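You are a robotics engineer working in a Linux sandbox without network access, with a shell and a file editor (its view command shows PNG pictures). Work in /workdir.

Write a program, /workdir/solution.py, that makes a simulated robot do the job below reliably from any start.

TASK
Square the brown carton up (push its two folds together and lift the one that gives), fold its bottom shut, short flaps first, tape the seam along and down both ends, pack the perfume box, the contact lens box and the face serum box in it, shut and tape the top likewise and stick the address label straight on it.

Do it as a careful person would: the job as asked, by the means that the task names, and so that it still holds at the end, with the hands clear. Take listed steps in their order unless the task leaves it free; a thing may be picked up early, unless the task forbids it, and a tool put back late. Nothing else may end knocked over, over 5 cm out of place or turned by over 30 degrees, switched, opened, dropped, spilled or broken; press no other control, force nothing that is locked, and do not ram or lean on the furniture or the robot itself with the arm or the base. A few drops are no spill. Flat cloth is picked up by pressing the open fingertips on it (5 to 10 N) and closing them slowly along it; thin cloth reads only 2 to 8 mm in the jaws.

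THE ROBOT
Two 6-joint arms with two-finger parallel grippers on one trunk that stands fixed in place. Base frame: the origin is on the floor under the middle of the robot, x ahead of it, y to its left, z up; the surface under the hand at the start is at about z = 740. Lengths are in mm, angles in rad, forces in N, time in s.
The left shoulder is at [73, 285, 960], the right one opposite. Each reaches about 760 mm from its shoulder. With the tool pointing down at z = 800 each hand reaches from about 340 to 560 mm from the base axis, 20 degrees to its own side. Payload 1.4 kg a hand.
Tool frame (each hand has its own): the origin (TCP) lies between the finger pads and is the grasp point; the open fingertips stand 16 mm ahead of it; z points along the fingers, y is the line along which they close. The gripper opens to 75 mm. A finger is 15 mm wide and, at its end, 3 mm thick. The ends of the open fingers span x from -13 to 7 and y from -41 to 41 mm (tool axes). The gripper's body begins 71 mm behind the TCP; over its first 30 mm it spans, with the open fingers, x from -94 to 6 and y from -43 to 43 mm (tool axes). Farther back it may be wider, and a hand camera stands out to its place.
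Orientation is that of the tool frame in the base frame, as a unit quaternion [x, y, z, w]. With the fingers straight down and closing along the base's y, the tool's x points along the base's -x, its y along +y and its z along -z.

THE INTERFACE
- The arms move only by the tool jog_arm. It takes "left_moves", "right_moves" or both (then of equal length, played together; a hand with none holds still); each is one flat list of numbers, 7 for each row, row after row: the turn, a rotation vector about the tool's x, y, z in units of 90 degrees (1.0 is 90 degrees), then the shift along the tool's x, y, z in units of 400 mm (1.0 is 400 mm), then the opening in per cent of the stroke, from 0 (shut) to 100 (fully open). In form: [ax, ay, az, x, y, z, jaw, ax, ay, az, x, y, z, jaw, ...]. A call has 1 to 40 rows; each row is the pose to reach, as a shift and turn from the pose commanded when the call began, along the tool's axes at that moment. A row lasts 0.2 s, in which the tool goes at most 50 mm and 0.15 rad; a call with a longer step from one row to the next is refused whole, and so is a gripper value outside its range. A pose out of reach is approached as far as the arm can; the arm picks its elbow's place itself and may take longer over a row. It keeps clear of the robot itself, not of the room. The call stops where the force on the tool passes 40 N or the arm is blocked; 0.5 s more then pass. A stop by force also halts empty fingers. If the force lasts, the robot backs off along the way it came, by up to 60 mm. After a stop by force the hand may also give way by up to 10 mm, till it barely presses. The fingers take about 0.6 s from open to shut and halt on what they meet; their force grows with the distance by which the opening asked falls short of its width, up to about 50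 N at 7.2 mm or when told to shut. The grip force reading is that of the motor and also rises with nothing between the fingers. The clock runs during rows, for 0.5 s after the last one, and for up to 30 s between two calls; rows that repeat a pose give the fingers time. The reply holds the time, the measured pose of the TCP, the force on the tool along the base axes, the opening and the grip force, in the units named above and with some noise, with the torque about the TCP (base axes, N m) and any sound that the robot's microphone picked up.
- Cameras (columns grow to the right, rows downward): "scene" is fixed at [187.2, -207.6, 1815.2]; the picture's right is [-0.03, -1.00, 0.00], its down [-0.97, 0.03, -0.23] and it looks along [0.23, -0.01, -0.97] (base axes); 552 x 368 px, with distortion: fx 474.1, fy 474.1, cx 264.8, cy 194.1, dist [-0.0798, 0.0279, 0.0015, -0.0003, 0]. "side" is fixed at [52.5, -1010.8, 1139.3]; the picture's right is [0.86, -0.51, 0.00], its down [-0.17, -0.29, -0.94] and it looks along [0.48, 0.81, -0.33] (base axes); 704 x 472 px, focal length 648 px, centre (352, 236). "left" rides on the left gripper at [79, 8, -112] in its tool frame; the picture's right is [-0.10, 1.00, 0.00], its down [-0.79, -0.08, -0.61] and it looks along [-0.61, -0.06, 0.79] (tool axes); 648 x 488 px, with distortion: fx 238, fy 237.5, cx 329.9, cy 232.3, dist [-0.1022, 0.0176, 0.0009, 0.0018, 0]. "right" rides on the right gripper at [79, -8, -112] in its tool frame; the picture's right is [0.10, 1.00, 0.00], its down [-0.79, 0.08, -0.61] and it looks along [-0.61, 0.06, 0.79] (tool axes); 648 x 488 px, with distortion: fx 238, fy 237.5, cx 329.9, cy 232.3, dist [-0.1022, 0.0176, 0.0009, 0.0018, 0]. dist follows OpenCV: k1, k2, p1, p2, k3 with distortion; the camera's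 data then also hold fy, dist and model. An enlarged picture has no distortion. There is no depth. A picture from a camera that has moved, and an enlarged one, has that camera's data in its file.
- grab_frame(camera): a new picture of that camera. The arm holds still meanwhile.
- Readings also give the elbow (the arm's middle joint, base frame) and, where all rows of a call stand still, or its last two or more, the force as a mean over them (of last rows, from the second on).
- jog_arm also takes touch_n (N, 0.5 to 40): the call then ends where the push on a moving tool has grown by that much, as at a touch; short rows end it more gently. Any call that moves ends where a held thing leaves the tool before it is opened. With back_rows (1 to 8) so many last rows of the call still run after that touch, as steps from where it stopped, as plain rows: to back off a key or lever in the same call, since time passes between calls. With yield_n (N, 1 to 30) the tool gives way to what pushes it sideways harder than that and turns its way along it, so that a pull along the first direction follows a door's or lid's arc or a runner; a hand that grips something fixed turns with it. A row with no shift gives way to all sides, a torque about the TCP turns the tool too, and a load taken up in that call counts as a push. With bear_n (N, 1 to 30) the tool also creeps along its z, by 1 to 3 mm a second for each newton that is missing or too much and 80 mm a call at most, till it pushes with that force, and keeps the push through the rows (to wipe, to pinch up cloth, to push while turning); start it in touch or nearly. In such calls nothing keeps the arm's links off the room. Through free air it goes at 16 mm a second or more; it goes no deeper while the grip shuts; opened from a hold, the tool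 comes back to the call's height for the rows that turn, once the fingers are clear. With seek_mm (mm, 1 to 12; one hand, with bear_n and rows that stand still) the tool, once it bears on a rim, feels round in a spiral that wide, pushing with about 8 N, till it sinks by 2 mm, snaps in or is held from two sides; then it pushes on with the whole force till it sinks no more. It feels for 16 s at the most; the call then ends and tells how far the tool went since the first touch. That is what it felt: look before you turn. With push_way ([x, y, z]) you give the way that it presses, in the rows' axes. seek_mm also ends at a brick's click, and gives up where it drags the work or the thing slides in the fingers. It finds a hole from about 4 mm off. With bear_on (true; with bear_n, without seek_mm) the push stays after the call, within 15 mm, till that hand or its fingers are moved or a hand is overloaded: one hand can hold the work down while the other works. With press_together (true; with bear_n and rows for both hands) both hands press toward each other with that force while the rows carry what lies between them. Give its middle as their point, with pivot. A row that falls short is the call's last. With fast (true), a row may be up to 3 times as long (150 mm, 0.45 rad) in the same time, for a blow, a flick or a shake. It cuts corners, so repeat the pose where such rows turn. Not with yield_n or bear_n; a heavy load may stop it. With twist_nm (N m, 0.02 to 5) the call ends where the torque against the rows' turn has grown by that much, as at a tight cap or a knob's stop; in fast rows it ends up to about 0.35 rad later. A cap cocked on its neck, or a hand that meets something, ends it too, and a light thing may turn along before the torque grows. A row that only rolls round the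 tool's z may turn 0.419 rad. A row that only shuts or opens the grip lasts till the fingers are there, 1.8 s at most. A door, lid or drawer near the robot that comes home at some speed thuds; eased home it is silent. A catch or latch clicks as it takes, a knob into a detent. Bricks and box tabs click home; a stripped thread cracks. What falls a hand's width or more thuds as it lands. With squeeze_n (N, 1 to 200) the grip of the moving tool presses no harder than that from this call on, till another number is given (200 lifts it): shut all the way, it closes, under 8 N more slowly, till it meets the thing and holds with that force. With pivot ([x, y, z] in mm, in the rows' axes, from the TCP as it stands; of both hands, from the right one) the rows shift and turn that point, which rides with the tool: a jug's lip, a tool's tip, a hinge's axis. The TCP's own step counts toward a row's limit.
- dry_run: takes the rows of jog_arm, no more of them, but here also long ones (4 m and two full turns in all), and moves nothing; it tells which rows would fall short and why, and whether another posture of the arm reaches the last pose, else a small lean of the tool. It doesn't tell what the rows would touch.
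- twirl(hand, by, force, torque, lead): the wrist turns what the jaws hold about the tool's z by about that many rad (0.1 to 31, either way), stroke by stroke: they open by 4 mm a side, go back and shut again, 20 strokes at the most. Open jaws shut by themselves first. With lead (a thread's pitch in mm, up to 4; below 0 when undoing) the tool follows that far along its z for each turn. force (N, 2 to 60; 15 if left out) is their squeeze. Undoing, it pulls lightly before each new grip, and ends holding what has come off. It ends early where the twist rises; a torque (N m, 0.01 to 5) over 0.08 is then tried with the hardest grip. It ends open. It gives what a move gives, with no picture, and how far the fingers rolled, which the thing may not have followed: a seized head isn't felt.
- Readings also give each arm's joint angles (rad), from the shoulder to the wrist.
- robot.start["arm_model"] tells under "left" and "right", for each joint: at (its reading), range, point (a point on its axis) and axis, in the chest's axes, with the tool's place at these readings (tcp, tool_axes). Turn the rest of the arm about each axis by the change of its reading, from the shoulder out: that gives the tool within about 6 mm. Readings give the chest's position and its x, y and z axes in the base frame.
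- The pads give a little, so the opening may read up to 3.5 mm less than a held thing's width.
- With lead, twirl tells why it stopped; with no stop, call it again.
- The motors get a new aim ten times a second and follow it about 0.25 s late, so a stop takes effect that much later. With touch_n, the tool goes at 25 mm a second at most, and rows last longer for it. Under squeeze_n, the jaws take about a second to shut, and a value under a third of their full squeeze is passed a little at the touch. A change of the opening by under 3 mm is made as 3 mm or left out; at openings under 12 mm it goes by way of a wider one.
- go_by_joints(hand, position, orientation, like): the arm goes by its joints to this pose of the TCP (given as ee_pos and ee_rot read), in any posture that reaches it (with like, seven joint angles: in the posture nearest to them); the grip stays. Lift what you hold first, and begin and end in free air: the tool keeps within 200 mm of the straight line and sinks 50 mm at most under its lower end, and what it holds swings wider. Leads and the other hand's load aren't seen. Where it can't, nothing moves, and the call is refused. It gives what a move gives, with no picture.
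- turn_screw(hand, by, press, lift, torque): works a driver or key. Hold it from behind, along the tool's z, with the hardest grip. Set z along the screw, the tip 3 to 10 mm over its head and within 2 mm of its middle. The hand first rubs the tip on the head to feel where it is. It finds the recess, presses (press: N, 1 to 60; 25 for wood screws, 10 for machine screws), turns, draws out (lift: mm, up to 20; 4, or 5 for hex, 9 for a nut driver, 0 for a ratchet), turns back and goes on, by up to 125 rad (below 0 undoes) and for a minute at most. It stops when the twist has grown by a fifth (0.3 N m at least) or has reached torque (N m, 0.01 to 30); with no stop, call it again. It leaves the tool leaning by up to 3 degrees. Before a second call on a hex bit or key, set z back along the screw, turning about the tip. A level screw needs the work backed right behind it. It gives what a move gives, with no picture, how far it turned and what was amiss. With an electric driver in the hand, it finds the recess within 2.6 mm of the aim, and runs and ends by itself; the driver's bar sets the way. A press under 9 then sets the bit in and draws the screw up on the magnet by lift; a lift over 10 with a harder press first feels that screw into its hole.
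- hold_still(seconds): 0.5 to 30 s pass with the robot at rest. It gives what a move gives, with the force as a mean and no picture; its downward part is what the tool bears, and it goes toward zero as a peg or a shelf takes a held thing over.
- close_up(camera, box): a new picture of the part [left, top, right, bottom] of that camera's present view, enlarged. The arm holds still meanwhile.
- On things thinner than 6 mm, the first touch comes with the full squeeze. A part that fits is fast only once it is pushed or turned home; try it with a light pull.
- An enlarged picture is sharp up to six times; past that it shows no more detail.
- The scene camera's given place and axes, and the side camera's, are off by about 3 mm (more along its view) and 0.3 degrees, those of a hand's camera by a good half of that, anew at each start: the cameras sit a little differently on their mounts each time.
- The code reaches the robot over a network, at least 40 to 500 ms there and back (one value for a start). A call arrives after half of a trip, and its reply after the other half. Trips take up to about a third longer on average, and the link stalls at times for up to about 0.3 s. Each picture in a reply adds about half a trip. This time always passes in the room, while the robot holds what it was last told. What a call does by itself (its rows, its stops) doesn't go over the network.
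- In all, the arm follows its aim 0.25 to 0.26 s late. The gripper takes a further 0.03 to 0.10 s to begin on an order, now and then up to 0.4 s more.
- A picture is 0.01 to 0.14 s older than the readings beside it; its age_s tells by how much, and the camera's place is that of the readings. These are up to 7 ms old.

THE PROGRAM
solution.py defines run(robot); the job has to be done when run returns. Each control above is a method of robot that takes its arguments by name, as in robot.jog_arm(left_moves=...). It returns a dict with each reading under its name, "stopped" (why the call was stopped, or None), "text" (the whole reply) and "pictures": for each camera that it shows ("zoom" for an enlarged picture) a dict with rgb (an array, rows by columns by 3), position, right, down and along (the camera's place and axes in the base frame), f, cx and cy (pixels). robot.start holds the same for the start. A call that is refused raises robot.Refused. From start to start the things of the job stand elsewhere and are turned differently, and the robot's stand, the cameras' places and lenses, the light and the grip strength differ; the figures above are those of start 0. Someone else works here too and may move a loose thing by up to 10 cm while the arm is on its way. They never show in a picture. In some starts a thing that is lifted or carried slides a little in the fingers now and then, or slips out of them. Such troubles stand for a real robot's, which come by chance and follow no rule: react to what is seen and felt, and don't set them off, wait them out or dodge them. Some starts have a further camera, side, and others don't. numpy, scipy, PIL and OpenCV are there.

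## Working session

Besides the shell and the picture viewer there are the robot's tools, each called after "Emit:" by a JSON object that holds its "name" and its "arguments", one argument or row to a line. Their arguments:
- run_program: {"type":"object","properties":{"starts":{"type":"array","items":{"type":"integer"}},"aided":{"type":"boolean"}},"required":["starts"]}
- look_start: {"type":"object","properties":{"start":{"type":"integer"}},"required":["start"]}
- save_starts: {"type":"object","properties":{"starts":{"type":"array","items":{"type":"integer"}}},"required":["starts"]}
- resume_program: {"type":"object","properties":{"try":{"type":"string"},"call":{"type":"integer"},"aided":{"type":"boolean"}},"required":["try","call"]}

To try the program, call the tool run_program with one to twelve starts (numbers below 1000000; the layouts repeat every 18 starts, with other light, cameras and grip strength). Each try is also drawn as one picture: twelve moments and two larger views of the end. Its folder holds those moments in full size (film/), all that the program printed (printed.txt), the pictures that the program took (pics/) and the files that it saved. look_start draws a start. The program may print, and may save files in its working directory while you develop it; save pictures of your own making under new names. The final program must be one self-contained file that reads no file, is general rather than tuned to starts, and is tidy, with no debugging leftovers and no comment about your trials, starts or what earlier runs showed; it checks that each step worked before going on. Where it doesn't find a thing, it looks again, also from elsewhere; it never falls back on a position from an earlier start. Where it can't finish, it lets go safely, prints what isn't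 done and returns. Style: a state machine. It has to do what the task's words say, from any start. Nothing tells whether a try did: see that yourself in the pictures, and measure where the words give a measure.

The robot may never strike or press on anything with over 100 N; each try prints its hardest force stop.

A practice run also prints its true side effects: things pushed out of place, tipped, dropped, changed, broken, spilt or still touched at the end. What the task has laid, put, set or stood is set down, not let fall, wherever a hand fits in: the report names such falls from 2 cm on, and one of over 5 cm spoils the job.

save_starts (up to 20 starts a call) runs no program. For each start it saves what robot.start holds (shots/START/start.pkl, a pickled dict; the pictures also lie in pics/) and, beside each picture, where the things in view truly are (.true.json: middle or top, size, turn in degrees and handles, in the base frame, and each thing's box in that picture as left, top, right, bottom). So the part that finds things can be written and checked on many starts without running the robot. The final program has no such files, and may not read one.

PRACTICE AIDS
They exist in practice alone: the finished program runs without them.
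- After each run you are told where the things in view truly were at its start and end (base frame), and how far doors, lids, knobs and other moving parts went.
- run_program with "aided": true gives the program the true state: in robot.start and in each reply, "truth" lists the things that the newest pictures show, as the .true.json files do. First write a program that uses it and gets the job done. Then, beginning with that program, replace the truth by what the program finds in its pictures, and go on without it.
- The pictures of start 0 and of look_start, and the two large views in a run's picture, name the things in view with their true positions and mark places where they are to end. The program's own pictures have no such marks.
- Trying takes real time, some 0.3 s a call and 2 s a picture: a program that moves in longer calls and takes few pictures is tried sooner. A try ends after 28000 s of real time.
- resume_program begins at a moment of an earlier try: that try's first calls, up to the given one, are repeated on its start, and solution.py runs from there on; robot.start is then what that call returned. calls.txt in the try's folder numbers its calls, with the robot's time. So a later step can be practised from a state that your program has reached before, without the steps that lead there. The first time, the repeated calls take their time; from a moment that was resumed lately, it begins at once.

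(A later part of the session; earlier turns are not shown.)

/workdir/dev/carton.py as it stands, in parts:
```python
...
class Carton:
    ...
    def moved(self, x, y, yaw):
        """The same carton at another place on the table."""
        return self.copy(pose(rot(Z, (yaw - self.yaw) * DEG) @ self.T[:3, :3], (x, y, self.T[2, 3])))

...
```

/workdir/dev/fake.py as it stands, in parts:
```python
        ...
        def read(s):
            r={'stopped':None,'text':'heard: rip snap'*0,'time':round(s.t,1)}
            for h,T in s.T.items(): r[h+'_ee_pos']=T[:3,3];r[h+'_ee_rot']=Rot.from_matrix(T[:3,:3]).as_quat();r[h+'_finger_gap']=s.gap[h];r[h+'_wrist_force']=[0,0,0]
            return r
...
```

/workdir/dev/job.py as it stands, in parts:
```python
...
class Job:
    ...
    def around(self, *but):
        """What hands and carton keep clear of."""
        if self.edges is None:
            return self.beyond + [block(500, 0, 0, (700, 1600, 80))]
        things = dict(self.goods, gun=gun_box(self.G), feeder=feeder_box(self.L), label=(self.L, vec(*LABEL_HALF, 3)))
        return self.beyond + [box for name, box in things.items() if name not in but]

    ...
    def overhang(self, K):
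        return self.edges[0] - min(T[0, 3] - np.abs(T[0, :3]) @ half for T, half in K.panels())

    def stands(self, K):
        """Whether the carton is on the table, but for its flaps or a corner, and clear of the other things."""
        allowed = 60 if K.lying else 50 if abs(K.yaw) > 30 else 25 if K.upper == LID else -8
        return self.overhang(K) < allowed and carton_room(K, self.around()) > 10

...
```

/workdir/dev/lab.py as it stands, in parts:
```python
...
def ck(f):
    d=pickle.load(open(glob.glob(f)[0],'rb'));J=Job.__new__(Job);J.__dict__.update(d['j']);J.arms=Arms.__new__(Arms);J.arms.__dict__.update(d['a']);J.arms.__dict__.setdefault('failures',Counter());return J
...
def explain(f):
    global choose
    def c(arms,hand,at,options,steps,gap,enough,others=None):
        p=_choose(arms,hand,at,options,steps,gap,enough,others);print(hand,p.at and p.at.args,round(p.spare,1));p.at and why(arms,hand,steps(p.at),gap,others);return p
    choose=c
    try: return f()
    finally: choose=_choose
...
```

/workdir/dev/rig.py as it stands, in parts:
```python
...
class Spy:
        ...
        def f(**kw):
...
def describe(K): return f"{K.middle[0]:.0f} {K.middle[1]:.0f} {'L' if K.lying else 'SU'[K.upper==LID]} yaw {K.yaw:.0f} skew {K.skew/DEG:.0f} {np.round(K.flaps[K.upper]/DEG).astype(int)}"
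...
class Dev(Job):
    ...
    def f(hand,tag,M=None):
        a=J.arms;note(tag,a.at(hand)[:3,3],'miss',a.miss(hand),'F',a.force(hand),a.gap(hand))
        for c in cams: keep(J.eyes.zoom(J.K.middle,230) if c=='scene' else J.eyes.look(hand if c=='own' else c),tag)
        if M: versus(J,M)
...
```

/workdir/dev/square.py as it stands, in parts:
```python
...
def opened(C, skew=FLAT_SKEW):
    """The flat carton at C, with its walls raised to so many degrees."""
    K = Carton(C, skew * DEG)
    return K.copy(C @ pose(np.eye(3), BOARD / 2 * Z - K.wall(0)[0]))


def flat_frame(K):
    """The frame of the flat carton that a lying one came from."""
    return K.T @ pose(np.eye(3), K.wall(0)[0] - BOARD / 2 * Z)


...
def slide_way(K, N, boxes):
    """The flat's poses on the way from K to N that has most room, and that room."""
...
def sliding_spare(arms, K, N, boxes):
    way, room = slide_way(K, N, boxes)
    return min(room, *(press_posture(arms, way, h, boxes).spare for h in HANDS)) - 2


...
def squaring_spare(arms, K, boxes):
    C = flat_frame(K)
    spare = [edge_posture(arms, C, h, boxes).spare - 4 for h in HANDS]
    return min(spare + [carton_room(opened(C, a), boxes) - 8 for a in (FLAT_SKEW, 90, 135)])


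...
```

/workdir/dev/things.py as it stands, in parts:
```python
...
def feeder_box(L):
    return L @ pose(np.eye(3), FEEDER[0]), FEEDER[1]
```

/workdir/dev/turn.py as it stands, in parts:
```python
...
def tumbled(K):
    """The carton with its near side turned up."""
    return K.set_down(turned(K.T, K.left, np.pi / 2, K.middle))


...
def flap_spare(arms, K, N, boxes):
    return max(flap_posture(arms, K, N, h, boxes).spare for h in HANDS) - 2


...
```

```bash
cd /workdir && cat dev/arms.py dev/body.py dev/lab.py
```

```text
# ---------------------------------------------------------------- moving the arms

HANDS = (LEFT, RIGHT)
OTHER = {LEFT: RIGHT, RIGHT: LEFT}
STROKE = 75.0
STIFFNESS = vec(370, 370, 280, 20, 16, 15) * 1000
# The trunk: its slab, the arms' mounts and the mast; and the berth that the motors keep round it.
BODY = [block(30, 0, 0, (260, 850, 125)), *[block(*MOUNT[h][:2], 0, (104, 92, 250)) for h in HANDS], block(-35, 0, 0, (52, 52, 900))]
BERTH = [block(30, 0, 0, (278, 868, 130))] + BODY[1:]
TOP = pose(np.eye(3), (900, 0, TABLE - 50)), vec(780, 1500, 50)


class Trouble(Exception):
    """A step can't go on as planned."""


class Stopped(Trouble):
    """The robot has ended a move early."""


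class Spent(Trouble):
    """A step has failed too often."""


def down(yaw=0.0, pitch=0.0, roll=0.0):
    """Tool axes pointing down, turned by yaw; the fingers lean outward by pitch and to the left by roll (degrees)."""
    return rot(Z, yaw * DEG) @ rot(Y, -pitch * DEG) @ rot(X, roll * DEG) @ np.diag([-1.0, 1, -1])


PARK = {LEFT: pose(down(72), (160, 600, 975)), RIGHT: pose(down(-72), (160, -600, 975))}


def placed(R, point, on_tool=TIP):
    """The tool pose with axes R that puts a point of the tool at a given place."""
    return pose(R, np.asarray(point, float) - R @ np.asarray(on_tool, float))


class Arms:
    """Both arms, in true poses: what the motors read is corrected by each arm's joint offsets and shift."""

    def __init__(self, robot):
        self.robot, self.reading = robot, robot.start
        self.fix = {h: np.zeros(9) for h in HANDS}
        self.sent = {h: self.raw(h) for h in HANDS}
        self.jaw = {h: 100.0 for h in HANDS}
        self.load = {h: None for h in HANDS}
        self.random = np.random.default_rng(0)
        self.heard = ""
        self.adrift = set()
        self.failures = Counter()
        self.guard = None

    def raw(self, hand):
        return pose(Rot.from_quat(self.reading[hand + "_ee_rot"]).as_matrix(), self.reading[hand + "_ee_pos"])

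    def joints(self, hand):
        return np.delete(np.array(self.reading[hand + "_joint angles"], float), 2)

    def true(self, hand, T, fix=None):
        fix = self.fix[hand] if fix is None else fix
        return shifted(chain(hand, solve(hand, T)[0] + fix[:6])[0], fix[6:])

    def solve(self, hand, T):
        """The motors' angles for a true pose, and their distance from the joints' ends."""
        q, margin = solve(hand, shifted(T, -self.fix[hand][6:]))
        own = q - self.fix[hand][:6]
        return own, min(margin, np.min(own - Q_LOW), np.min(Q_HIGH - own))

    def forward(self, hand, q):
        return shifted(chain(hand, q + self.fix[hand][:6])[0], self.fix[hand][6:])

    def at(self, hand):
        return self.true(hand, self.raw(hand))

    def aim(self, hand):
        return self.true(hand, self.sent[hand])

    def miss(self, hand, T=None):
        """How far the fingertips are from where they are aimed, or from where they would be with the tool at T."""
        return apply(self.at(hand), TIP) - apply(self.aim(hand) if T is None else T, TIP)

    def gap(self, hand):
        return float(self.reading[hand + "_finger_gap"])

    def force(self, hand):
        return np.array(self.reading.get(hand + "_mean force", self.reading[hand + "_wrist_force"]), float)

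    def balls(self, hand, T=None, gap=None):
        T = self.at(hand) if T is None else T
        return balls_at(hand, T, self.gap(hand) if gap is None else gap, self.load[hand])

    def rest(self, seconds=0.5):
        self.reading = self.robot.hold_still(seconds=seconds)

    def play(self, paths, jaws=None, **options):
        """Plays true poses as rows."""
        self.jaw.update(jaws or {})
        count = max(map(len, paths.values()))
        raws = {}
        for hand, path in paths.items():
            solved = [self.solve(hand, T) for T in path]
            if min(margin for _, margin in solved) < min(0, self.solve(hand, self.aim(hand))[1] - 0.01):
                raise Trouble(f"the {hand} hand can't reach that far")
            raws[hand] = [chain(hand, q)[0] for q, _ in solved]
            raws[hand] += raws[hand][-1:] * (count - len(path))
        for first in range(0, count, 40):
            rows = {}
            for hand, path in raws.items():
                steps = [inv(self.sent[hand]) @ T for T in path[first:first + 40]]
                rows[hand + "_moves"] = [float(v) for D in steps
                                         for v in (*rotvec(D[:3, :3]) / (np.pi / 2), *D[:3, 3] / 400, self.jaw[hand])]
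            self.reading = self.robot.jog_arm(**rows, **options)
            self.heard += "".join(line for line in self.reading["text"].split("\n") if "heard" in line)
            self.sent.update({hand: path[:first + 40][-1] for hand, path in raws.items()})
            if self.reading["stopped"]:
                self.sent = {h: self.raw(h) for h in HANDS}
                self.adrift.clear()
                why = self.reading["stopped"]
                self.load.update({h: None for h in HANDS if "left the tool" in why and f"({h} hand)" in why})
                raise Stopped(why.split(";")[0])
            if "out of reach" in self.reading["text"]:
                self.adrift.update(raws)
                lost = [h for h in raws if apart(self.sent[h], self.raw(h))[0] > 20]
                self.sent.update({h: self.raw(h) for h in lost})
                if lost:
                    raise Trouble("an arm fell short of its way")

    def regain(self, hand):
        """After a row that fell short the robot's aim isn't known; in free air this gives it a known one."""
        for T in (self.sent[hand], self.raw(hand)):
            if hand in self.adrift:
                with suppress(self.robot.Refused):
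                    self.reading = self.robot.go_by_joints(
                        hand=hand, position=T[:3, 3].tolist(), orientation=Rot.from_matrix(T[:3, :3]).as_quat().tolist(),
                        like=list(self.reading[hand + "_joint angles"]))
                    self.sent[hand] = T
                    self.adrift.discard(hand)

    def follow(self, ways, speed=150.0, spin=0.5, jaws=None, **options):
        """Takes each hand from its aim through its poses, all in step, setting off and arriving gently."""
        count = max(map(len, ways.values()))
        ways = {h: [self.aim(h)] + list(w) + list(w[-1:]) * (count - len(w)) for h, w in ways.items()}
        times = [0.0]
        for i in range(count):
            need = 1e-4
            for hand, way in ways.items():
                far, turn = apart(way[i], way[i + 1])
                swing = np.abs(self.solve(hand, way[i])[0] - self.solve(hand, way[i + 1])[0]).max()
                need = max(need, far / min(speed, 220), turn / min(spin, 0.65), swing / 0.8)
            times.append(times[-1] + need)
        rows = int(np.ceil(times[-1] / 0.2)) + (1 if times[-1] > 0.4 else 0)
        pace = np.ones(rows)
        pace[[0, -1]] = 0.5
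        moments = np.interp(np.cumsum(pace) / pace.sum() * times[-1], times, np.arange(count + 1))
        legs = np.minimum(moments.astype(int), count - 1)
        paths = {h: [blend(w[i], w[i + 1], m - i) for i, m in zip(legs, moments)] for h, w in ways.items()}
        self.play(paths, jaws, **options)

    def move(self, hand, *way, **options):
        self.follow({hand: way}, **options)

    def shift(self, hand, by, **options):
        self.move(hand, shifted(self.aim(hand), np.asarray(by, float)), **options)

    def lower(self, hand, poses, speed=70.0):
        """Takes the hand down pose by pose. Tells whether it got there, or has come to bear on something and gone no farther."""
        free = self.miss(hand)[2]
        for T in poses:
            self.move(hand, T, speed=speed)
            if self.miss(hand)[2] > free + 6:
                return False
        return True

    def back_off(self, hand, way=None):
        """Draws the hand back from where it stands, as far as it can: along its fingers unless a way is given, else upward."""
        T = self.at(hand)
        room = min(self.own_room(hand, T, self.balls(hand, T)), 10) - 1

        def free(P):
            return self.solve(hand, P)[1] > 0.01 and self.own_room(hand, P, self.balls(hand, P)) > room

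        ways = (-T[:3, 2] if way is None else way, unit(Z - T[:3, 2]), Z)
        stops = max((list(takewhile(free, [shifted(T, d * w) for d in (0, 15, 30, 45, 60)])) for w in ways), key=len)
        if apart(T, PARK[hand])[0] > 60:
            with suppress(Trouble):
                self.move(hand, self.aim(hand), *stops, speed=60)

    def grip(self, hand, opening, **options):
        """Opens or shuts the fingers to so many mm."""
        self.play({hand: [self.aim(hand)]}, {hand: float(np.clip(opening / STROKE * 100, 0, 100))}, **options)

    def settle(self, goals, within=0.6, tries=3):
        """Trims the aims till the hands are read at their goals."""
        for _ in range(tries):
            off = {h: T for h, T in goals.items()
                   if apart(T, self.at(h))[0] > within or apart(T, self.at(h))[1] > within / 100}
            if not off:
                return
            if max(np.linalg.norm(self.miss(h)) for h in off) > 20:
                raise Trouble("a hand is held up by something")
            self.follow({h: [T @ inv(self.at(h)) @ self.aim(h)] for h, T in off.items()})

    def levers(self, hand, T, on_tool):
        """Joint torques (N mm) for each newton along the base axes at a point of the tool."""
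        _, points, axes = chain(hand, self.solve(hand, T)[0] + self.fix[hand][:6])
        return np.cross(axes, apply(T, on_tool) - self.fix[hand][6:] - points)

    def exerting(self, hand, T, *pushes):
        """The aim at which the soft arm stands at T while it exerts these (point of the tool, force)."""
        torque = sum(self.levers(hand, T, point) @ force for point, force in pushes)
        return self.forward(hand, self.solve(hand, T)[0] + torque / STIFFNESS)

    def felt(self, hand, on_tool, *known):
        """The force that the tool exerts at a point, besides the known ones, judged by how the joints give way."""
        T = self.at(hand)
        give = self.solve(hand, self.aim(hand))[0] - self.solve(hand, T)[0]
        give -= sum(self.levers(hand, T, point) @ force for point, force in known) / STIFFNESS
        return np.linalg.lstsq(self.levers(hand, T, on_tool) / STIFFNESS[:, None], give, rcond=None)[0]

    def press_through(self, ways, speed=50.0):
        """Leads loaded hands through poses, adding to each pose what the arm has given way so far."""
        for goals in zip(*ways.values()):
            aims = {}
            for hand, T in zip(ways, goals):
                give = self.solve(hand, self.aim(hand))[0] - self.solve(hand, self.at(hand))[0]
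                aims[hand] = [self.forward(hand, self.solve(hand, T)[0] + give)]
            self.follow(aims, speed)

    def own_room(self, hand, T, balls):
        """How far the balls stay from their own upper arm, and from the berth that the motors keep round the trunk."""
        read = carried(T @ inv(chain(hand, self.solve(hand, T)[0])[0]), balls)
        read[CAMERA_BALL, 3] -= 9
        return min(clearance(read, BERTH), own_clearance(hand, T, balls))

    def room(self, hand, T, boxes, others, gap=None):
        """How far hand, load and arm stay from the boxes, the table, the trunk and the other arm's balls."""
        balls = self.balls(hand, T, gap)
        return min(clearance(balls, boxes + [TOP]), ball_clearance(balls, others) - 10, self.own_room(hand, T, balls))

    def route(self, hand, goal, boxes, keep=20.0):
        """Poses that lead the hand by its joints to the goal, clear of everything."""
        others = self.balls(OTHER[hand])
        start = self.aim(hand)
        (first, _), (last, margin) = self.solve(hand, start), self.solve(hand, goal)
        if margin < 0:
            raise Trouble(f"the {hand} hand can't reach that far")
        ends = [(T, self.room(hand, T, boxes, others)) for T in (start, goal)]
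        if ends[1][1] < 0:
            raise Trouble(f"no room for the {hand} hand there")

        def poses(a, b):
            n = int(np.abs(b - a).max() / 0.05) + 1
            return [self.forward(hand, a + (b - a) * (i + 1) / n) for i in range(n)]

        def clear(a, b):
            way = poses(a, b)
            for T in way[len(way) // 2::2] + way[::2]:
                need = min([keep] + [room - 2 + 0.15 * apart(T, end)[0] for end, room in ends])
                if self.room(hand, T, boxes, others) < need:
                    return False
            return True

        def lifted(T, q):
            ups = [self.solve(hand, shifted(T, dz * Z + dx * X)) for dz in (60, 130, 210, 300) for dx in (0, -60)]
            return [q] + [up for up, margin in ups if margin > 0.02 and clear(q, up)]

        def length(stops):
            return sum(np.abs(b - a).max() for a, b in zip(stops[:-1], stops[1:]))

        def joined(stops):
            return [T for a, b in zip(stops[:-1], stops[1:]) for T in poses(a, b)]

        if clear(first, last):
            return poses(first, last)
        outs, ins = lifted(start, first), lifted(goal, last)
        for stops in sorted(([first, a, b, last] for a in outs for b in ins), key=length):
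            if clear(stops[1], stops[2]):
                return joined(stops)
        for attempt in range(150):
            a, b = outs[self.random.integers(len(outs))], ins[self.random.integers(len(ins))]
            via = np.clip((a + b) / 2 + self.random.normal(0, 0.25 + attempt / 200, 6), Q_LOW + 0.15, Q_HIGH - 0.15)
            same = np.abs(self.solve(hand, self.forward(hand, via))[0] - via).max() < 1e-3
            way = joined([first, a, via, b, last]) if same and clear(a, via) and clear(via, b) else None
            if way and min(self.solve(hand, T)[1] for T in way) > 0:
                return way
        raise Trouble(f"no clear way for the {hand} hand")

    def lowered(self, hand, way, boxes):
        """The same way, but as low over the table as there is room."""
        others = self.balls(OTHER[hand])

        def free(T):
            return self.solve(hand, T)[1] > 0.1 and self.room(hand, T, boxes, others) > 30

        depths = vec(0, *[15 * len(list(takewhile(free, [shifted(T, -d * Z) for d in range(15, 181, 15)]))) for T in way[1:-1]], 0)
        steps = np.arange(len(depths))
        return [shifted(T, -np.min(depths + 12 * np.abs(steps - n)) * Z) for n, T in enumerate(way)]

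    def travel(self, hand, goal, boxes, keep=20.0, guarded=True, low=False):
        """Takes the hand to a pose, and lets the guard see whether the work is still where it was."""
        self.regain(hand)
        way = self.route(hand, goal, boxes, keep)
        self.follow({hand: self.lowered(hand, way, boxes) if low else way}, 220, 0.65)
        self.regain(hand)
        if guarded and self.guard:
            self.guard()

# ---------------------------------------------------------------- shapes and clearance

TABLE = 740.0
TIP = vec(0, 0, 16)
# Balls (x, y, z, radius) in the tool frame; a finger's y counts from its inner face.
FINGER = np.array([
    (3, 1.5, 14, 2), (-6, 1.5, 14, 2), (2, 3, 0, 4), (-10, 3, 4, 3), (-21, 3, -2, 3), (0, 6, -15, 6), (-17, 5, -16, 6),
    (-34, 4, -16, 4), (-2, 9, -32, 8), (-22, 8, -33, 9), (-48, 5, -31, 5), (-3, 17, -50, 9), (-25, 12, -50, 11),
    (-48, 8, -49, 9), (-66, 5, -43, 6), (-82, 4, -50, 6), (-98, 3, -53, 6)], float)
PALM = np.array(
    [(x, y, -74, 13) for x in (-6, -31, -57, -83) for y in (-31, 0, 31)]
    + [(-44, 0, z, 31) for z in (-95, -118, -142, -166)] + [(-84, 0, -96, 16)]
    + [(x, 0, -122, 8) for x in (-5, 15, 35, 55)] + [(85, 0, -120, 23)], float)
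CAMERA_BALL = 2 * len(FINGER) + len(PALM) - 1


def carried(T, balls):
    """The balls in the frame T."""
    return np.column_stack([apply(inv(T), balls[:, :3]), balls[:, 3]])


def hand_balls(gap):
    one = FINGER + vec(0, gap / 2, 0, 0)
    return np.vstack([one, one * vec(1, -1, 1, 1), PALM])


def arm_balls(hand, q):
    _, p, axes = chain(hand, q)
    away = SIDE[hand] * axes[4]
    balls = [np.r_[p[4] + 38 * away, 32], np.r_[p[4] + 66 * away, 37], np.r_[(p[3] + p[4]) / 2 + 30 * away, 32], np.r_[p[3], 42]]
    forearm = [np.r_[p[2] + s * (p[3] - p[2]), 36] for s in (0.2, 0.4, 0.6, 0.8)]
    return np.array(balls + forearm + [np.r_[p[2] + side * axes[2], 42] for side in (-20, 20)])


def balls_at(hand, T, gap, load=None):
    """The balls of hand, load and arm with the tool at T, in the base frame."""
    b = hand_balls(gap) if load is None else np.vstack([hand_balls(gap), load])
    return np.vstack([np.column_stack([apply(T, b[:, :3]), b[:, 3]]), arm_balls(hand, solve(hand, T)[0])])


def box_distance(T, half, balls):
    d = np.abs((balls[:, :3] - T[:3, 3]) @ T[:3, :3]) - half
    return np.linalg.norm(np.maximum(d, 0), axis=1) + np.minimum(d.max(1), 0) - balls[:, 3]


def clearance(balls, boxes):
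    return min([box_distance(T, half, balls).min() for T, half in boxes], default=999.0)


def ball_clearance(a, b):
    return (np.linalg.norm(a[:, None, :3] - b[None, :, :3], axis=2) - a[:, None, 3] - b[None, :, 3]).min()


def own_clearance(hand, T, balls):
    """How far the hand and wrist stay from their own upper arm."""
    _, p, _ = chain(hand, solve(hand, T)[0])
    return ball_clearance(balls[:-6], np.array([np.r_[p[1] + s * (p[2] - p[1]), 36] for s in (0, 0.2, 0.4, 0.6)]))


def block(x, y, yaw, size, foot=TABLE):
    """An upright box as (pose of its middle, half sizes)."""
    return pose(rot(Z, yaw), (x, y, foot + size[2] / 2)), np.array(size, float) / 2
"""offline: all modules, ideal arms"""
import os,sys,types,numpy as np
os.makedirs('/tmp/fake',exist_ok=True);_d=os.getcwd();os.chdir('/tmp/fake')
_src=open('/workdir/solution.py').read()
exec(compile(_src,'solution.py','exec'),globals());os.chdir(_d)
import pickle,json,glob
class _R: start=pickle.load(open('/workdir/shots/8/start.pkl','rb'))
a=Arms(_R())
def truth(i):
    T={}
    for f in glob.glob(f'/workdir/shots/{i}/pics/*.true.json'):
        for t in json.load(open(f))['things']: T[t['name']]=t
    return T
def seen(f):
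    (rgb,fo,c,T,white),K=pickle.load(open(f,'rb'))
    v=View(dict(rgb=rgb,f=fo[0],fy=fo[1],cx=c[0]+.5,cy=c[1]+.5),T,white)
    return Sight(v,np.zeros(rgb.shape[:2],bool),False),K
def tile(ims,n,w=500):
    ims=[cv2.resize(i if i.ndim==3 else np.dstack([i]*3),(w,w*3//4),interpolation=cv2.INTER_AREA) for i in ims]
    ims+=[np.zeros_like(ims[0])]*(-len(ims)%n)
    cv2.imwrite('/tmp/a.png',np.vstack([np.hstack(ims[i:i+n]) for i in range(0,len(ims),n)])[:,:,::-1])
def ck(f):
    d=pickle.load(open(glob.glob(f)[0],'rb'));J=Job.__new__(Job);J.__dict__.update(d['j']);J.arms=Arms.__new__(Arms);J.arms.__dict__.update(d['a']);J.arms.__dict__.setdefault('failures',Counter());return J
def why(arms,hand,steps,gap,others=None):
    for n,(T,avoid,touch) in enumerate(steps):
        q,m=arms.solve(hand,T);b=arms.balls(hand,T,gap);depth=(b[:,:3]-T[:3,3])@T[:3,2]+b[:,3];hind=(depth<-12)|(np.arange(len(b))>=2*len(FINGER))
        def w(bs,bx):
            if not bx: return '-'
            D=np.array([box_distance(*x,bs) for x in bx]);i,j=np.unravel_index(D.argmin(),D.shape);return f'{D.min():.0f}(box{i},ball{j})'
        print(' ',n,f'reach {m/DEG*2-6:.0f} j{np.minimum(q-Q_LOW,Q_HIGH-q).argmin()}','avoid',w(b,avoid),'touch',w(b[hind],touch+[TOP]),f'own {arms.own_room(hand,T,b):.0f}','' if others is None else round(ball_clearance(b,others)-10))
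_choose=choose
def explain(f):
    global choose
    def c(arms,hand,at,options,steps,gap,enough,others=None):
        p=_choose(arms,hand,at,options,steps,gap,enough,others);print(hand,p.at and p.at.args,round(p.spare,1));p.at and why(arms,hand,steps(p.at),gap,others);return p
    choose=c
    try: return f()
    finally: choose=_choose
def pic(f):
    d=json.load(open(f+'.json'));d['rgb']=cv2.imread(f+'.png')[:,:,::-1];return d
def handview(run,f,gap):
    d=pickle.load(open(sorted(glob.glob(run+'/*.ck'),key=lambda f:int(f[:-3].split('_')[-1]))[-1],'rb'));A=Arms.__new__(Arms);A.__dict__.update(d['a'])
    h=f.split('_')[-1];mount=d['e']['mount'][h];D=pic(f);raw=View(D,white=np.ones(3)).T@inv(mount);T=A.true(h,raw)
    v=View(D,T@mount);v.mount=mount;v.hidden=own_hand(v,gap);return v,T
def picsat(run,n,k=1,cam=None):
    """the last k pictures (of a camera) taken up to call n"""
    calls=[l.split() for l in open(run+'/calls.txt') if l[0].isdigit()]
    m=sum(1 for c in calls if int(c[0])<=n and c[-1] in('grab_frame','close_up'))
    fs=[f[:-4] for f in sorted(glob.glob(run+'/pics/*.png'),key=lambda f:int(f.split('/')[-1].split('_')[0])) if not f.split('/')[-1].startswith('000')]
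    return [f for f in fs[:m] if cam is None or f.endswith(cam)][-k:]
```

```bash
cd /workdir && cat > /tmp/t.py <<'E'
exec(open('dev/lab.py').read())
for s in (3006,3011):
    J=ck(sorted(glob.glob(f'runs/095_start{s}/lay_ready_*.ck'),key=lambda f:int(f[:-3].split('_')[-1]))[1 if s==3006 else 0])
    print(s,J.edges,describe(J.K),'feeder',feeder_box(J.L)[0][:2,3],feeder_box(J.L)[1],'gun',J.G[:2,3],'beyond',J.beyond[0][0][0,3]-250,{k:v[0][:2,3] for k,v in J.goods.items()})
    print(J.arms.fix)
    arms,K,boxes=J.arms,J.K,J.around()
    N=K.moved(*((320,-275,0) if s==3006 else (350,-275,8)))
    print('stands',J.stands(N),J.overhang(N))
    print('squaring',explain(lambda:squaring_spare(arms,N,boxes)))
    sq=opened(flat_frame(N),85)
    print('standing',flap_spare(arms,sq,tumbled(sq),boxes))
    print('sliding',explain(lambda:sliding_spare(arms,K,N,boxes)), slide_way(K,N,boxes)[1])
E
python3 /tmp/t.py; ./v.py 095_start3006 2 600 'v*_end*' ; ls runs/095_start3006/*.png runs/095_start3011/*.png; cat v.py; cat dev/carton.py
```

```text
3006 [224.  515.2] 320 -275 L yaw 0 skew 2 [0 0 0 0] feeder [534.4 -81.7] [60.  59.  37.5] gun [ 431.4 -658.4] beyond 646.0799475377819 {'face serum box': array([247.9, 145.8]), 'contact lens box': array([375.2, 164.6]), 'perfume box': array([321.2, 255.6])}
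{'left': array([ 0. ,  0. , -0. , -0. , -0. , -0.1,  0.1, -3.9, -0.8]), 'right': array([-0. , -0. ,  0. , -0. , -0. , -0. , -6.6, -2.4,  3.8])}
stands True 31.19999999999999
left ((0, 0),) 12
  0 reach 119 j5 avoid 58(box6,ball33) touch 71(box0,ball0) own 53 
  1 reach 119 j5 avoid 50(box6,ball33) touch 26(box0,ball0) own 34 
  2 reach 102 j2 avoid 56(box5,ball33) touch 26(box0,ball0) own 33 
  3 reach 89 j2 avoid 71(box5,ball33) touch 66(box0,ball0) own 39 
  4 reach 112 j5 avoid - touch 88(box0,ball0) own 59 
right ((0, 0),) 12
  0 reach 42 j3 avoid 84(box4,ball43) touch 73(box0,ball10) own 96 
  1 reach 57 j3 avoid 52(box4,ball57) touch 28(box0,ball10) own 87 
  2 reach 35 j3 avoid 160(box4,ball43) touch 131(box0,ball10) own 106 
  3 reach 40 j3 avoid 204(box0,ball57) touch 175(box0,ball10) own 75 
  4 reach 84 j2 avoid 140(box6,ball16) touch 131(box0,ball10) own 77 
  5 reach 29 j3 avoid - touch 74(box0,ball9) own 64 
squaring -1.0642047207471874
standing -4.838582738317466
left (((0, 0), 18, 0, 0),) 10
  0 reach 85 j3 avoid 46(box6,ball16) touch 83(box0,ball9) own 80 
  1 reach 90 j3 avoid 26(box6,ball16) touch 38(box0,ball9) own 58 
  2 reach 90 j3 avoid 26(box6,ball16) touch 38(box0,ball9) own 58 
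  3 reach 90 j3 avoid 26(box6,ball16) touch 38(box0,ball9) own 58 
  4 reach 85 j3 avoid 46(box6,ball16) touch 83(box0,ball9) own 80 
  5 reach 90 j3 avoid - touch 46(box0,ball9) own 69 
  6 reach 90 j3 avoid - touch 46(box0,ball9) own 69 
right (((0, 0), 18, 0, 0),) 10
  0 reach 92 j3 avoid 165(box5,ball45) touch 83(box0,ball0) own 75 
  1 reach 87 j2 avoid 151(box5,ball45) touch 38(box0,ball0) own 59 
  2 reach 87 j2 avoid 151(box5,ball45) touch 38(box0,ball0) own 59 
  3 reach 87 j2 avoid 151(box5,ball45) touch 38(box0,ball0) own 59 
  4 reach 92 j3 avoid 165(box5,ball45) touch 83(box0,ball0) own 75 
  5 reach 91 j2 avoid - touch 46(box0,ball0) own 69 
  6 reach 91 j2 avoid - touch 46(box0,ball0) own 69 
sliding 8 10
runs/095_start3006/film.png
runs/095_start3006/v001_trouble.png
runs/095_start3006/v002_trouble.png
runs/095_start3006/v003_end.png
runs/095_start3006/v004_end.png
runs/095_start3011/film.png
runs/095_start3011/v001_trouble.png
runs/095_start3011/v002_trouble.png
runs/095_start3011/v003_trouble.png
runs/095_start3011/v004_trouble.png
runs/095_start3011/v005_end.png
runs/095_start3011/v006_end.png
#!/usr/bin/env python3
# v.py [run] [cols] [width] [pattern]: montage of saved v*.png of a run + log
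import sys,glob,cv2,numpy as np
runs=sorted(glob.glob('/workdir/runs/*'))
r=runs[-1] if len(sys.argv)<2 or sys.argv[1]=='-' else glob.glob(f'/workdir/runs/{sys.argv[1]}_*')[0]
n=int(sys.argv[2]) if len(sys.argv)>2 else 3
w=int(sys.argv[3]) if len(sys.argv)>3 else 480
fs=sorted(glob.glob(r+'/v'+(sys.argv[4] if len(sys.argv)>4 else '')+'*.png'))
if not fs: cv2.imwrite('/tmp/a.png',np.zeros((8,8,3),np.uint8))
if fs:
    ims=[cv2.resize(cv2.imread(f),(w,w*2//3),interpolation=cv2.INTER_AREA) for f in fs]
    ims=[(255*(i/255.)**0.75).astype(np.uint8) for i in ims]
    ims+=[np.zeros_like(ims[0])]*(-len(ims)%n)
    cv2.imwrite('/tmp/a.png',np.vstack([np.hstack(ims[i:i+n]) for i in range(0,len(ims),n)]))
if len(sys.argv)<=4: print(r);print(open(r+'/log.txt').read())

# ---------------------------------------------------------------- the opened carton

LONG, WIDE, BOARD, FLAP = 210.0, 150.0, 3.6, 76.8
BOTTOM, LID = -1, 1
END_NAMES = {BOTTOM: "bottom", LID: "top"}
WALL_HALF, FLAP_HALF = (50.4, 46.8), (102.5, 72.0)
HALF = vec(LONG / 2 + BOARD, WALL_HALF[0] + BOARD / 2, WIDE / 2 + BOARD)


class Carton:
    """Pose and shape. Its frame: origin in the middle, x along the long walls, y toward the lid, z from wall 0 to wall 2.

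    Walls 0 and 2 are the long ones, 1 (at +x) and 3 the short ones. skew is the angle between walls 0 and 3;
    flaps[end][wall] is 0 in line with the wall and 90 degrees when shut.
    """

    def __init__(self, T, skew=np.pi / 2, flaps=None):
        self.T, self.skew = T, skew
        self.flaps = {end: np.zeros(4) if flaps is None else np.array(flaps[end], float) for end in (BOTTOM, LID)}

    def copy(self, T=None):
        return Carton(self.T if T is None else T, self.skew, self.flaps)

    def wall(self, i):
        """The middle of a wall's board, its direction round the carton and its outward normal, in the carton's frame."""
        slant = vec(np.cos(self.skew), 0, np.sin(self.skew))
        along = (X, slant, -X, -slant)[i]
        out = vec(along[2], 0, -along[0])
        middle = (-WIDE / 2 * slant, LONG / 2 * X, WIDE / 2 * slant, -LONG / 2 * X)[i]
        return middle + BOARD / 2 * out, along, out

    def flap(self, end, i, angle=None):
        """The middle of a flap's crease, the crease's direction, the flap's direction and its outer normal."""
        middle, along, out = self.wall(i)
        a = self.flaps[end][i] if angle is None else angle
        return (middle + end * WALL_HALF[i % 2] * Y, along,
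                end * Y * np.cos(a) - out * np.sin(a), out * np.cos(a) + end * Y * np.sin(a))

    def panels(self):
        """Walls, bottom flaps and lid flaps as boxes in the base frame."""
        boxes = []
        for i in range(4):
            middle, along, out = self.wall(i)
            boxes.append((pose(np.column_stack([along, np.cross(out, along), out]), middle),
                          vec((LONG, WIDE)[i % 2] / 2, WALL_HALF[i % 2], BOARD / 2)))
        for end in (BOTTOM, LID):
            for i in range(4):
                crease, along, way, out = self.flap(end, i)
                boxes.append((pose(np.column_stack([along, np.cross(out, along), out]), crease + way * FLAP / 2),
                              vec(FLAP_HALF[i % 2], FLAP / 2, BOARD / 2)))
        return [(self.T @ T, half) for T, half in boxes]

    def without(self, *flaps):
        """The panels but for some flaps, each given as (end, wall), and walls, each given as (0, wall)."""
        gone = [{0: 0, BOTTOM: 4, LID: 8}[end] + i for end, i in flaps]
        return [box for k, box in enumerate(self.panels()) if k not in gone]

    @property
    def middle(self):
        return self.T[:3, 3]

    @property
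    def left(self):
        """The level direction along the long walls, toward the robot's left."""
        return unit(self.T[:3, 0] * (1, 1, 0)) * np.sign(self.T[1, 0])

    @property
    def far(self):
        return np.cross(self.left, Z)

    @property
    def yaw(self):
        return np.arctan2(self.far[1], self.far[0]) / DEG

    @property
    def lying(self):
        return abs(self.T[2, 1]) < 0.5

    @property
    def upper(self):
        """The end that points up."""
        return LID if self.T[2, 1] > 0 else BOTTOM

    def facing(self, way):
        """The wall that faces that way."""
        return max(range(4), key=lambda i: self.T[:3, :3] @ self.wall(i)[2] @ way)

    def moved(self, x, y, yaw):
        """The same carton at another place on the table."""
        return self.copy(pose(rot(Z, (yaw - self.yaw) * DEG) @ self.T[:3, :3], (x, y, self.T[2, 3])))

    def set_down(self, T=None):
        """The carton turned as T, and resting on the table."""
        T = self.T if T is None else T
        low = min(B[2, 3] - np.abs(B[2, :3]) @ half for B, half in self.copy(T).panels())
        return self.copy(shifted(T, (TABLE - low) * Z))Traceback (most recent call last):
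  File "/tmp/t.py", line 3, in <module>
    J=ck(sorted(glob.glob(f'runs/095_start{s}/lay_ready_*.ck'),key=lambda f:int(f[:-3].split('_')[-1]))[1 if s==3006 else 0])
         ~~~~~~~~~~~~~~~~~~~~~~~~~~~~~~~~~~~~~~~~~~~~~~~~~~~~~~~~~~~~~~~~~~~~~~~~~~~~~~~~~~~~~~~~~~~~~~^^^^^^^^^^^^^^^^^^^^^
IndexError: list index out of range
Traceback (most recent call last):
  File "/workdir/./v.py", line 5, in <module>
    r=runs[-1] if len(sys.argv)<2 or sys.argv[1]=='-' else glob.glob(f'/workdir/runs/{sys.argv[1]}_*')[0]
                                                           ~~~~~~~~~~~~~~~~~~~~~~~~~~~~~~~~~~~~~~~~~~~^^^
IndexError: list index out of range
```

```bash
cd /workdir && cat dev/fake.py && cat dev/turn.py
```

```text
#!/usr/bin/env python3
"""fake.py layouts...: the whole job on an ideal kinematic robot; perception is stubbed."""
import sys,os
from multiprocessing import Pool
def one(i):
    os.system(f'rm -rf /tmp/fake{i}');os.makedirs(f'/tmp/fake{i}',exist_ok=True);os.chdir(f'/tmp/fake{i}')
    G={'__name__':'sol_'};exec(compile(open('/workdir/solution.py').read(),'solution.py','exec'),G);globals().update(G)
    import json
    T={t['name']:t for f in glob.glob(f'/workdir/shots/{i}/pics/*.true.json') for t in json.load(open(f))['things']}
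    S=pickle.load(open(f'/workdir/shots/{i}/start.pkl','rb'));v=View(S['pictures']['scene'])
    N=('front','right','back','left');names=['brown carton']+[f'brown carton {n} wall' for n in N[1:]]+[f'brown carton {n} {w} flap' for w in('bottom','top') for n in N]
    A,B=(np.array(x,float) for x in zip(*[(b[0][:3,3],T[k]['centre']) for b,k in zip(opened(np.eye(4)).panels(),names) if k in T]))
    a0,b0=A-A.mean(0),B-B.mean(0);yaw=np.arctan2((a0[:,0]*b0[:,1]-a0[:,1]*b0[:,0]).sum(),(a0[:,:2]*b0[:,:2]).sum());R=rot(Z,yaw);C=pose(R,(*(B.mean(0)-R@A.mean(0))[:2],TABLE))
    guns={9:(481,-605,8),13:(440,-480,15),14:(430,-500,0),17:(476,-691,12),16:(464,-441,30)}
    class Fake:
        class Refused(Exception): pass
        start=S
        def read(s):
            r={'stopped':None,'text':'heard: rip snap'*0,'time':round(s.t,1)}
            for h,T in s.T.items(): r[h+'_ee_pos']=T[:3,3];r[h+'_ee_rot']=Rot.from_matrix(T[:3,:3]).as_quat();r[h+'_finger_gap']=s.gap[h];r[h+'_wrist_force']=[0,0,0]
            return r
        def jog_arm(s,**k):
            for h in s.T:
                if h+'_moves' in k:
                    rows=np.reshape(k[h+'_moves'],(-1,7));T0=last=s.T[h]
                    for r in rows:
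                        T=T0@pose(Rot.from_rotvec(r[:3]*np.pi/2).as_matrix(),r[3:6]*400);d,an=apart(T,last);last=T;assert d<=50 and an<=.15,(d,an)
                    s.T[h]=T;q=k.get('squeeze_n',200);s.gap[h]=max(rows[-1,6]*.75,2*s.job.goods[s.job.good_held[0]][1][1] if q==8 else 2 if q<200 else 0)
            s.t+=.2*len(rows)+.7;return s.read()
        def hold_still(s,seconds): s.t+=seconds;return s.read()
    edges=table_edges(v);G['table_edges']=lambda v:edges;G['HANDLE_GAP']=(-1,80);G['fit_gun']=lambda v,g,*a:(g,1);G['fit_grip']=lambda v,g,*a:(g,1);G['fit_good']=lambda v,n,b:(b,1)
    G['seam_taped']=G['tail_taped']=G['label_slant']=lambda *a:1;G['shows']=lambda v,m,p:(float(p[0,2]>800 or p[:,0].min()>edges[0] and p[:,1].max()<edges[1]),1);G['keep']=lambda *a:0;G['bare_table']=lambda v:0
    G['packed']=lambda *a:list(GOODS)[:len(J.inside)+1]
    G['guess_label']=lambda v:None;G['coloured']=lambda *a:1
    Eyes.look=Eyes.zoom=lambda *a:v;Arms.heard=property(lambda s:'rip snap',lambda s,x:0)
    ex=Arms.exerting
    def exerting(s,h,T,*p):
        f=sys._getframe()
        while f:
            if f.f_code.co_name=='choose' or f.f_code.co_name.endswith('_spare'): return ex(s,h,T,*p)
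            f=f.f_back
        if s.solve(h,ex(s,h,T,*p))[1]<0: raise Trouble('loaded aim out of reach')
        return T
    Arms.exerting=exerting;Taper.reach=lambda s,*a:s.lead(*a[:3])
    class Off(Dev):
        def see(s,*a,**k): s.park();return Sight.__new__(Sight)
        def guard(s): pass
        def shot(s,t): pass
        def see_flat(s): s.park();s.K=s.K or opened(C)
        def calibrate(s): return s.survey
        def see_gun(s):
            s.park()
            if s.G is None: s.G=pose(rot(Z,guns[i][2]*DEG+1e-9),(*guns[i][:2],TABLE)) if i in guns else guess_gun(v)
        def see_label(s): t=T['address label'];s.L=pose(rot(Z,(t['yaw']+90)*DEG+1e-9),t['centre'])
        def see_good(s,n): s.park();t=T[n];s.goods.setdefault(n,(pose(rot(Z,t['yaw']*DEG),t['centre']),GOODS[n][1]/2))
        def recover(s,*a): return None
    Sight.view=v
    nd=G['need']
    def need_(p,what,least=0.):
        if p.spare<least: log('!! need',what,round(p.spare),p.at and p.at.args)
        return nd(p,what,least)
    G['need']=need_
    F=Fake();J=F.job=Off(F);F.T={h:J.arms.sent[h].copy() for h in HANDS};F.gap={h:75 for h in HANDS};F.t=0
    try: J.run()
    except Exception: log('!!',traceback.format_exc()[-600:])
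    L=open('log.txt').read().split('\n')
    if os.environ.get('V'): return '\n'.join(l for l in L if not l.startswith(('  . fold','  . roller','  . swing','  . long','  . short')))
    return f'{i} cpu {time.process_time():.0f} sim {F.t:.0f} '+' | '.join(l.replace('  . ','') for l in L if l.startswith('!!') or l.startswith(('  . place','  . gun goal','  . aside')) and float(l.split()[-1])<0)
with Pool(min(os.cpu_count(),9),maxtasksperchild=1) as p:
    for r in p.imap(one,[int(x) for x in sys.argv[1:]] or range(18)): print(r,flush=True)

# ---------------------------------------------------------------- carrying the carton between the fingertips

TIP_CORNERS = np.array([(x, y, 16) for x in (-8, 5) for y in (-3, 3)], float)
CLAMP = 14.0


def on_end_wall(hand, point, yaw, lean, way, gap=0):
    """Shut fingertips at the hand's end of the carton, on the axis through a point."""
    far, left = rot(Z, yaw * DEG + 1e-9).T[:2]
    own = SIDE[hand] * left
    away = own * np.cos(way * DEG) - far * np.sin(way * DEG)
    R = leaning(away, lean, np.cross(Z, away) * SIDE[hand])
    corner = TIP_CORNERS[np.argmax(TIP_CORNERS @ R.T @ (1e-3 * R[:, 0] - own))]
    return placed(R, point + own * (HALF[0] + gap), corner)


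def clamping(arms, hand, T, yaw, force):
    return arms.exerting(hand, T, (TIP, -force * SIDE[hand] * rot(Z, yaw * DEG + 1e-9)[:, 1]))


def tumbled(K):
    """The carton with its near side turned up."""
    return K.set_down(turned(K.T, K.left, np.pi / 2, K.middle))


def carry_way(K, N):
    """The carton's states on the way from K to N, and the point in it that the fingertips' axis goes through.

    To lay the carton down, that axis is near one long wall: the carton's own weight tips it while it is lifted,
    and it comes down on the arc round its lid's lower edge.
    """
    stations = [K.moved(*(K.middle + s * (N.middle - K.middle))[:2], K.yaw + s * (N.yaw - K.yaw)) for s in (0, 0.5, 1)]
    if K.lying == N.lying:
        return [K, *[M.copy(shifted(M.T, 20 * Z)) for M in stations], N], K.T[:3, :3].T @ (28 * Z)
    hub = K.T[:3, :3].T @ (-38 * K.far - 6 * Z)
    edge = N.middle - (WALL_HALF[0] + FLAP) * N.far - HALF[2] * Z
    landing = [N.copy(turned(N.T, N.left, 1e-9 - a * DEG, edge)) for a in (30, 20, 10, 0)]
    first, last = apply(K.T, hub) + 15 * K.far, apply(landing[0].T, hub) + 8 * Z
    first[2] = last[2]
    hanging = [K.copy(placed(rot(M.left, tilt * DEG) @ M.T[:3, :3], first + s * (last - first), hub))
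               for M, s, tilt in zip(stations, (0, 0.5, 1), (55, 80, 80))]
    return [K, *hanging, *landing], hub


def carry_posture(arms, K, N, hand, boxes):
    """at(station, gap) for carrying the carton from K to N."""
    way, hub = carry_way(K, N)

    def at(option, n, gap=0):
        return on_end_wall(hand, apply(way[n].T, hub), way[n].yaw, *option, gap)

    def steps(at):
        return ([(at(n, 22), boxes + way[n].panels(), []) for n in (0, -1)]
                + [(at(n), boxes, way[n].panels()) for n in (0, 2, -1)]
                + [(clamping(arms, hand, at(n), way[n].yaw, CLAMP), [], []) for n in (1, 3)])

    return choose(arms, hand, at, choices((42, 48, 36, 55, 62), (15, 0, 30, 45, -15, 60)), steps, 0, 8)


def carry_spare(arms, K, N, boxes):
    room = min(carton_room(M, boxes) for M in carry_way(K, N)[0][1:])
    return min(room - 3, *(carry_posture(arms, K, N, h, boxes).spare - 2 for h in HANDS))


def carry(arms, K, N, boxes):
    """Lifts the carton between the two hands and sets it down as N."""
    way, _ = carry_way(K, N)
    at = {h: need(carry_posture(arms, K, N, h, boxes), "carry the carton") for h in HANDS}

    def go(stations, force, speed, gap=0):
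        arms.follow({h: [clamping(arms, h, at[h](n, gap), way[n].yaw, force) for n in stations] for h in HANDS}, speed, 0.4)
        note("carry", stations, force, *[arms.miss(h, at[h](stations[-1], gap)) @ rot(Z, way[stations[-1]].yaw * DEG + 1e-9) for h in HANDS])

    for hand in HANDS:
        arms.grip(hand, 0, squeeze_n=200)
        arms.travel(hand, at[hand](0, 22), boxes + K.panels(), keep=12)
    go([0], 0, 40)
    go([0], CLAMP, 30)
    go([1], CLAMP, 30)
    go([2, 3], CLAMP, 70)
    go(range(4, len(way)), CLAMP, 40)
    go([-1], 0, 40)
    go([-1], 0, 50, 22)

# ---------------------------------------------------------------- standing the open carton up by a flap

HOOK_BEND = 22.0


def flap_way(K, N, pitch):
    """The carton's states, as (carton, bend of the pinched flap): tipped on its far edge by a finger, then carried."""
    if K.lying:
        end = -int(np.sign(K.T[:3, 1] @ K.far))
        crease, _, way, out = K.flap(-end, K.facing(-Z))
        edge = apply(K.T, crease + FLAP * way * (abs(way[1]) > 0.5) + BOARD / 2 * out)
        tilt = max(pitch - HOOK_BEND, 1)
        hooked = [(K.copy(turned(K.T, K.left, a * DEG + 1e-9, edge)), a - pitch) for a in (0, tilt / 2, tilt)]
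    else:
        hooked, tilt = [(K, 0)] * 3, 90
    way = []
    for s in (0.02, 0.12, 0.25, 0.4, 0.55, 0.7, 0.85, 1):
        M = K.set_down(blend(hooked[-1][0].T, N.T, s))
        way.append((M.copy(shifted(M.T, 9 * Z)), min(0, tilt + s * (90 - tilt) - pitch)))
    return hooked + way + [(N, 0)]


def flap_room(way, boxes):
    """The carton's room on such a way, less what it may stray from it once it has left its place."""
    late = [M for M, _ in way[6:11]]
    late += [A.copy(blend(A.T, B.T, 0.5)) for A, B in zip(late, late[1:]) if way[0][0].lying]
    return min(*(carton_room(M, boxes) - 3 for M, _ in way[2:6]), *(carton_room(M, boxes) - (16 if way[0][0].lying else 6) for M in late))


def flap_posture(arms, K, N, hand, boxes):
    """A pinch on a long flap that takes the carton from K to N; at(station, back)."""
    end, i = N.upper, N.facing(N.far if K.lying else -N.far)
    ways = {pitch: flap_way(K, N, pitch) for pitch in ((30, 40, 50) if K.lying else (0,))}
    rooms = {pitch: flap_room(way, boxes) for pitch, way in ways.items()}
    pitches = [pitch for pitch in ways if rooms[pitch] >= min(0, max(rooms.values()))]

    def at(option, n, back=0):
        pitch, lean, aside, flip = option
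        M, bend = ways[pitch][n]
        angle = K.flaps[end][i] + (bend * DEG if n > 2 else 0)
        crease, along, way, out = M.flap(end, i, angle)
        rim = crease + way * FLAP
        _, _, way, out = M.flap(end, i, K.flaps[end][i] + bend * DEG)
        own = along * np.sign(M.T[:3, :3] @ along @ K.left) * SIDE[hand]
        z = -way * np.cos(lean * DEG) - own * np.sin(lean * DEG)
        under = (20, 28, 28)[n] if n < 3 and K.lying else 0
        return M.T @ placed(frame(z, flip * own), rim + way * (back - 28) + own * aside + out * under)

    def steps(at):
        stations = [(0, 55)] + [(n, 0) for n in (0, 2, 4, 6, 8, 10, 11)] + [(11, 45)]
        return [(at(n, back), boxes, ways[at.args[0][0]][n][0].without((end, i))) for n, back in stations]

    if rooms[pitches[0]] < -10:
        return Posture(rooms[pitches[0]], None)
    found = choose(arms, hand, at, choices(pitches, (35, 45, 25, 55), (40, 55, 20), (1, -1)), steps, 50, 10)
    return Posture(min(found.spare, rooms[found.at.args[0][0]] + 4), found.at)


def flap_spare(arms, K, N, boxes):
    return max(flap_posture(arms, K, N, h, boxes).spare for h in HANDS) - 2


def carry_by_flap(arms, K, N, boxes):
    """Takes the open carton by a long flap and stands it down as N."""
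    postures = {h: flap_posture(arms, K, N, h, boxes) for h in HANDS}
    hand = max(HANDS, key=lambda h: postures[h].spare)
    at = need(postures[hand], "take the carton by a flap")
    note("by flap", hand, at.args[0], postures[hand].spare)
    arms.grip(hand, 60, squeeze_n=200)
    arms.travel(hand, at(0, 55), boxes + K.panels(), keep=10)
    arms.move(hand, at(0), at(1), at(2), speed=50)
    arms.grip(hand, 0, squeeze_n=30)
    if not 0.6 < arms.gap(hand) < 6:
        raise Trouble(f"the {hand} hand didn't get hold of the flap")
    arms.move(hand, *[at(n) for n in range(3, 11)], speed=70, spin=0.4)
    note("carried", arms.miss(hand))
    back = np.zeros(3)
    if arms.miss(hand)[2] > 15:
        back = -35 * N.far
        arms.move(hand, shifted(at(10), 70 * Z), shifted(at(10), 70 * Z + back), shifted(at(10), back), speed=50)
    arms.move(hand, shifted(at(11), back), speed=25)
    note("down", arms.miss(hand), arms.force(hand))
    arms.grip(hand, 40, squeeze_n=200)
    arms.move(hand, shifted(at(11, 45), back), speed=60)
```

```bash
cd /workdir && for s in 3015 3019; do echo "== $s"; grep -n -m1 '!!' runs/095_start$s/log.txt; done; grep -v 'TEXT' runs/095_start3015/log.txt | cut -c1-170 | tail -52 | head -34; echo; awk '/^tape/{f=1} f' runs/095_start3019/log.txt | cut -c1-190 | head -60
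```

```text
== 3015
185:!! pack the face serum box isn't where it was ['take', 'pick'] 527
== 3019
144:!! check_tape no room for the right hand there ['return_gun', 'put_gun', 'travel', 'route'] 404
  . seen 312 -110 U yaw -21 skew 90 [33  5  2 -2] 0.94
  . place 310 -110 U yaw -22 skew 90 [33  5  2 -2] -16.6
  . aside face serum box left [10  0  1  0] [440. 170.] 4
  . good face serum box [5.1 8.7] [46. 17. 17.] 0.92 1.0 0.89
  . good face serum box [0.4 0.6] [46. 17. 17.] 0.88 1.0 1.0
  . good face serum box [ 0.4 -0.1] [46. 17. 17.] 0.75 1.0 1.0
  . gripped 33.7
pack n=566 t=1004 cpu=91
  . seen 312 -110 U yaw -21 skew 90 [33  5  2 -2] 0.94
  . place 310 -110 U yaw -22 skew 90 [33  5  2 -2] -16.5
  . good face serum box [1.7 7.4] [46. 17. 17.] 0.86 1.0 0.89
  . good face serum box [1.  0.6] [46. 17. 17.] 0.75 1.0 1.0
  . good face serum box [ 0.8 -0.2] [46. 17. 17.] 0.64 1.0 1.0
  . gripped 33.7
!! pack the left hand can't reach that far ['put_in', '__init__', 'travel', 'route'] 582
  . TROUBLE pack the left hand can't reach that far
  . seen 312 -110 U yaw -21 skew 90 [33  5  2 -2] 0.94
pack n=605 t=1049 cpu=98
  . seen 312 -110 U yaw -21 skew 90 [33  5  2 -2] 0.94
  . place 310 -110 U yaw -22 skew 90 [33  5  2 -2] -16.5
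  . good face serum box [1.8 6.7] [46. 17. 17.] 0.85 1.0 0.92
  . good face serum box [0.9 1. ] [46. 17. 17.] 0.76 1.0 1.0
  . good face serum box [ 0.6 -0.2] [46. 17. 17.] 0.64 1.0 1.0
  . gripped 33.7
!! pack the left hand can't reach that far ['put_in', '__init__', 'travel', 'route'] 620
  . TROUBLE pack the left hand can't reach that far
  . seen 312 -110 U yaw -21 skew 90 [33  5  2 -2] 0.94
pack n=641 t=1095 cpu=107
  . seen 312 -110 U yaw -21 skew 90 [33  5  2 -2] 0.94
  . place 310 -110 U yaw -22 skew 90 [33  5  2 -2] -16.6
  . good face serum box [2.  7.3] [46. 17. 17.] 0.86 1.0 0.89
  . good face serum box [0.9 0.8] [46. 17. 17.] 0.75 1.0 1.0
  . good face serum box [0.7 0.1] [46. 17. 17.] 0.64 1.0 1.0
  . gripped 33.7
```

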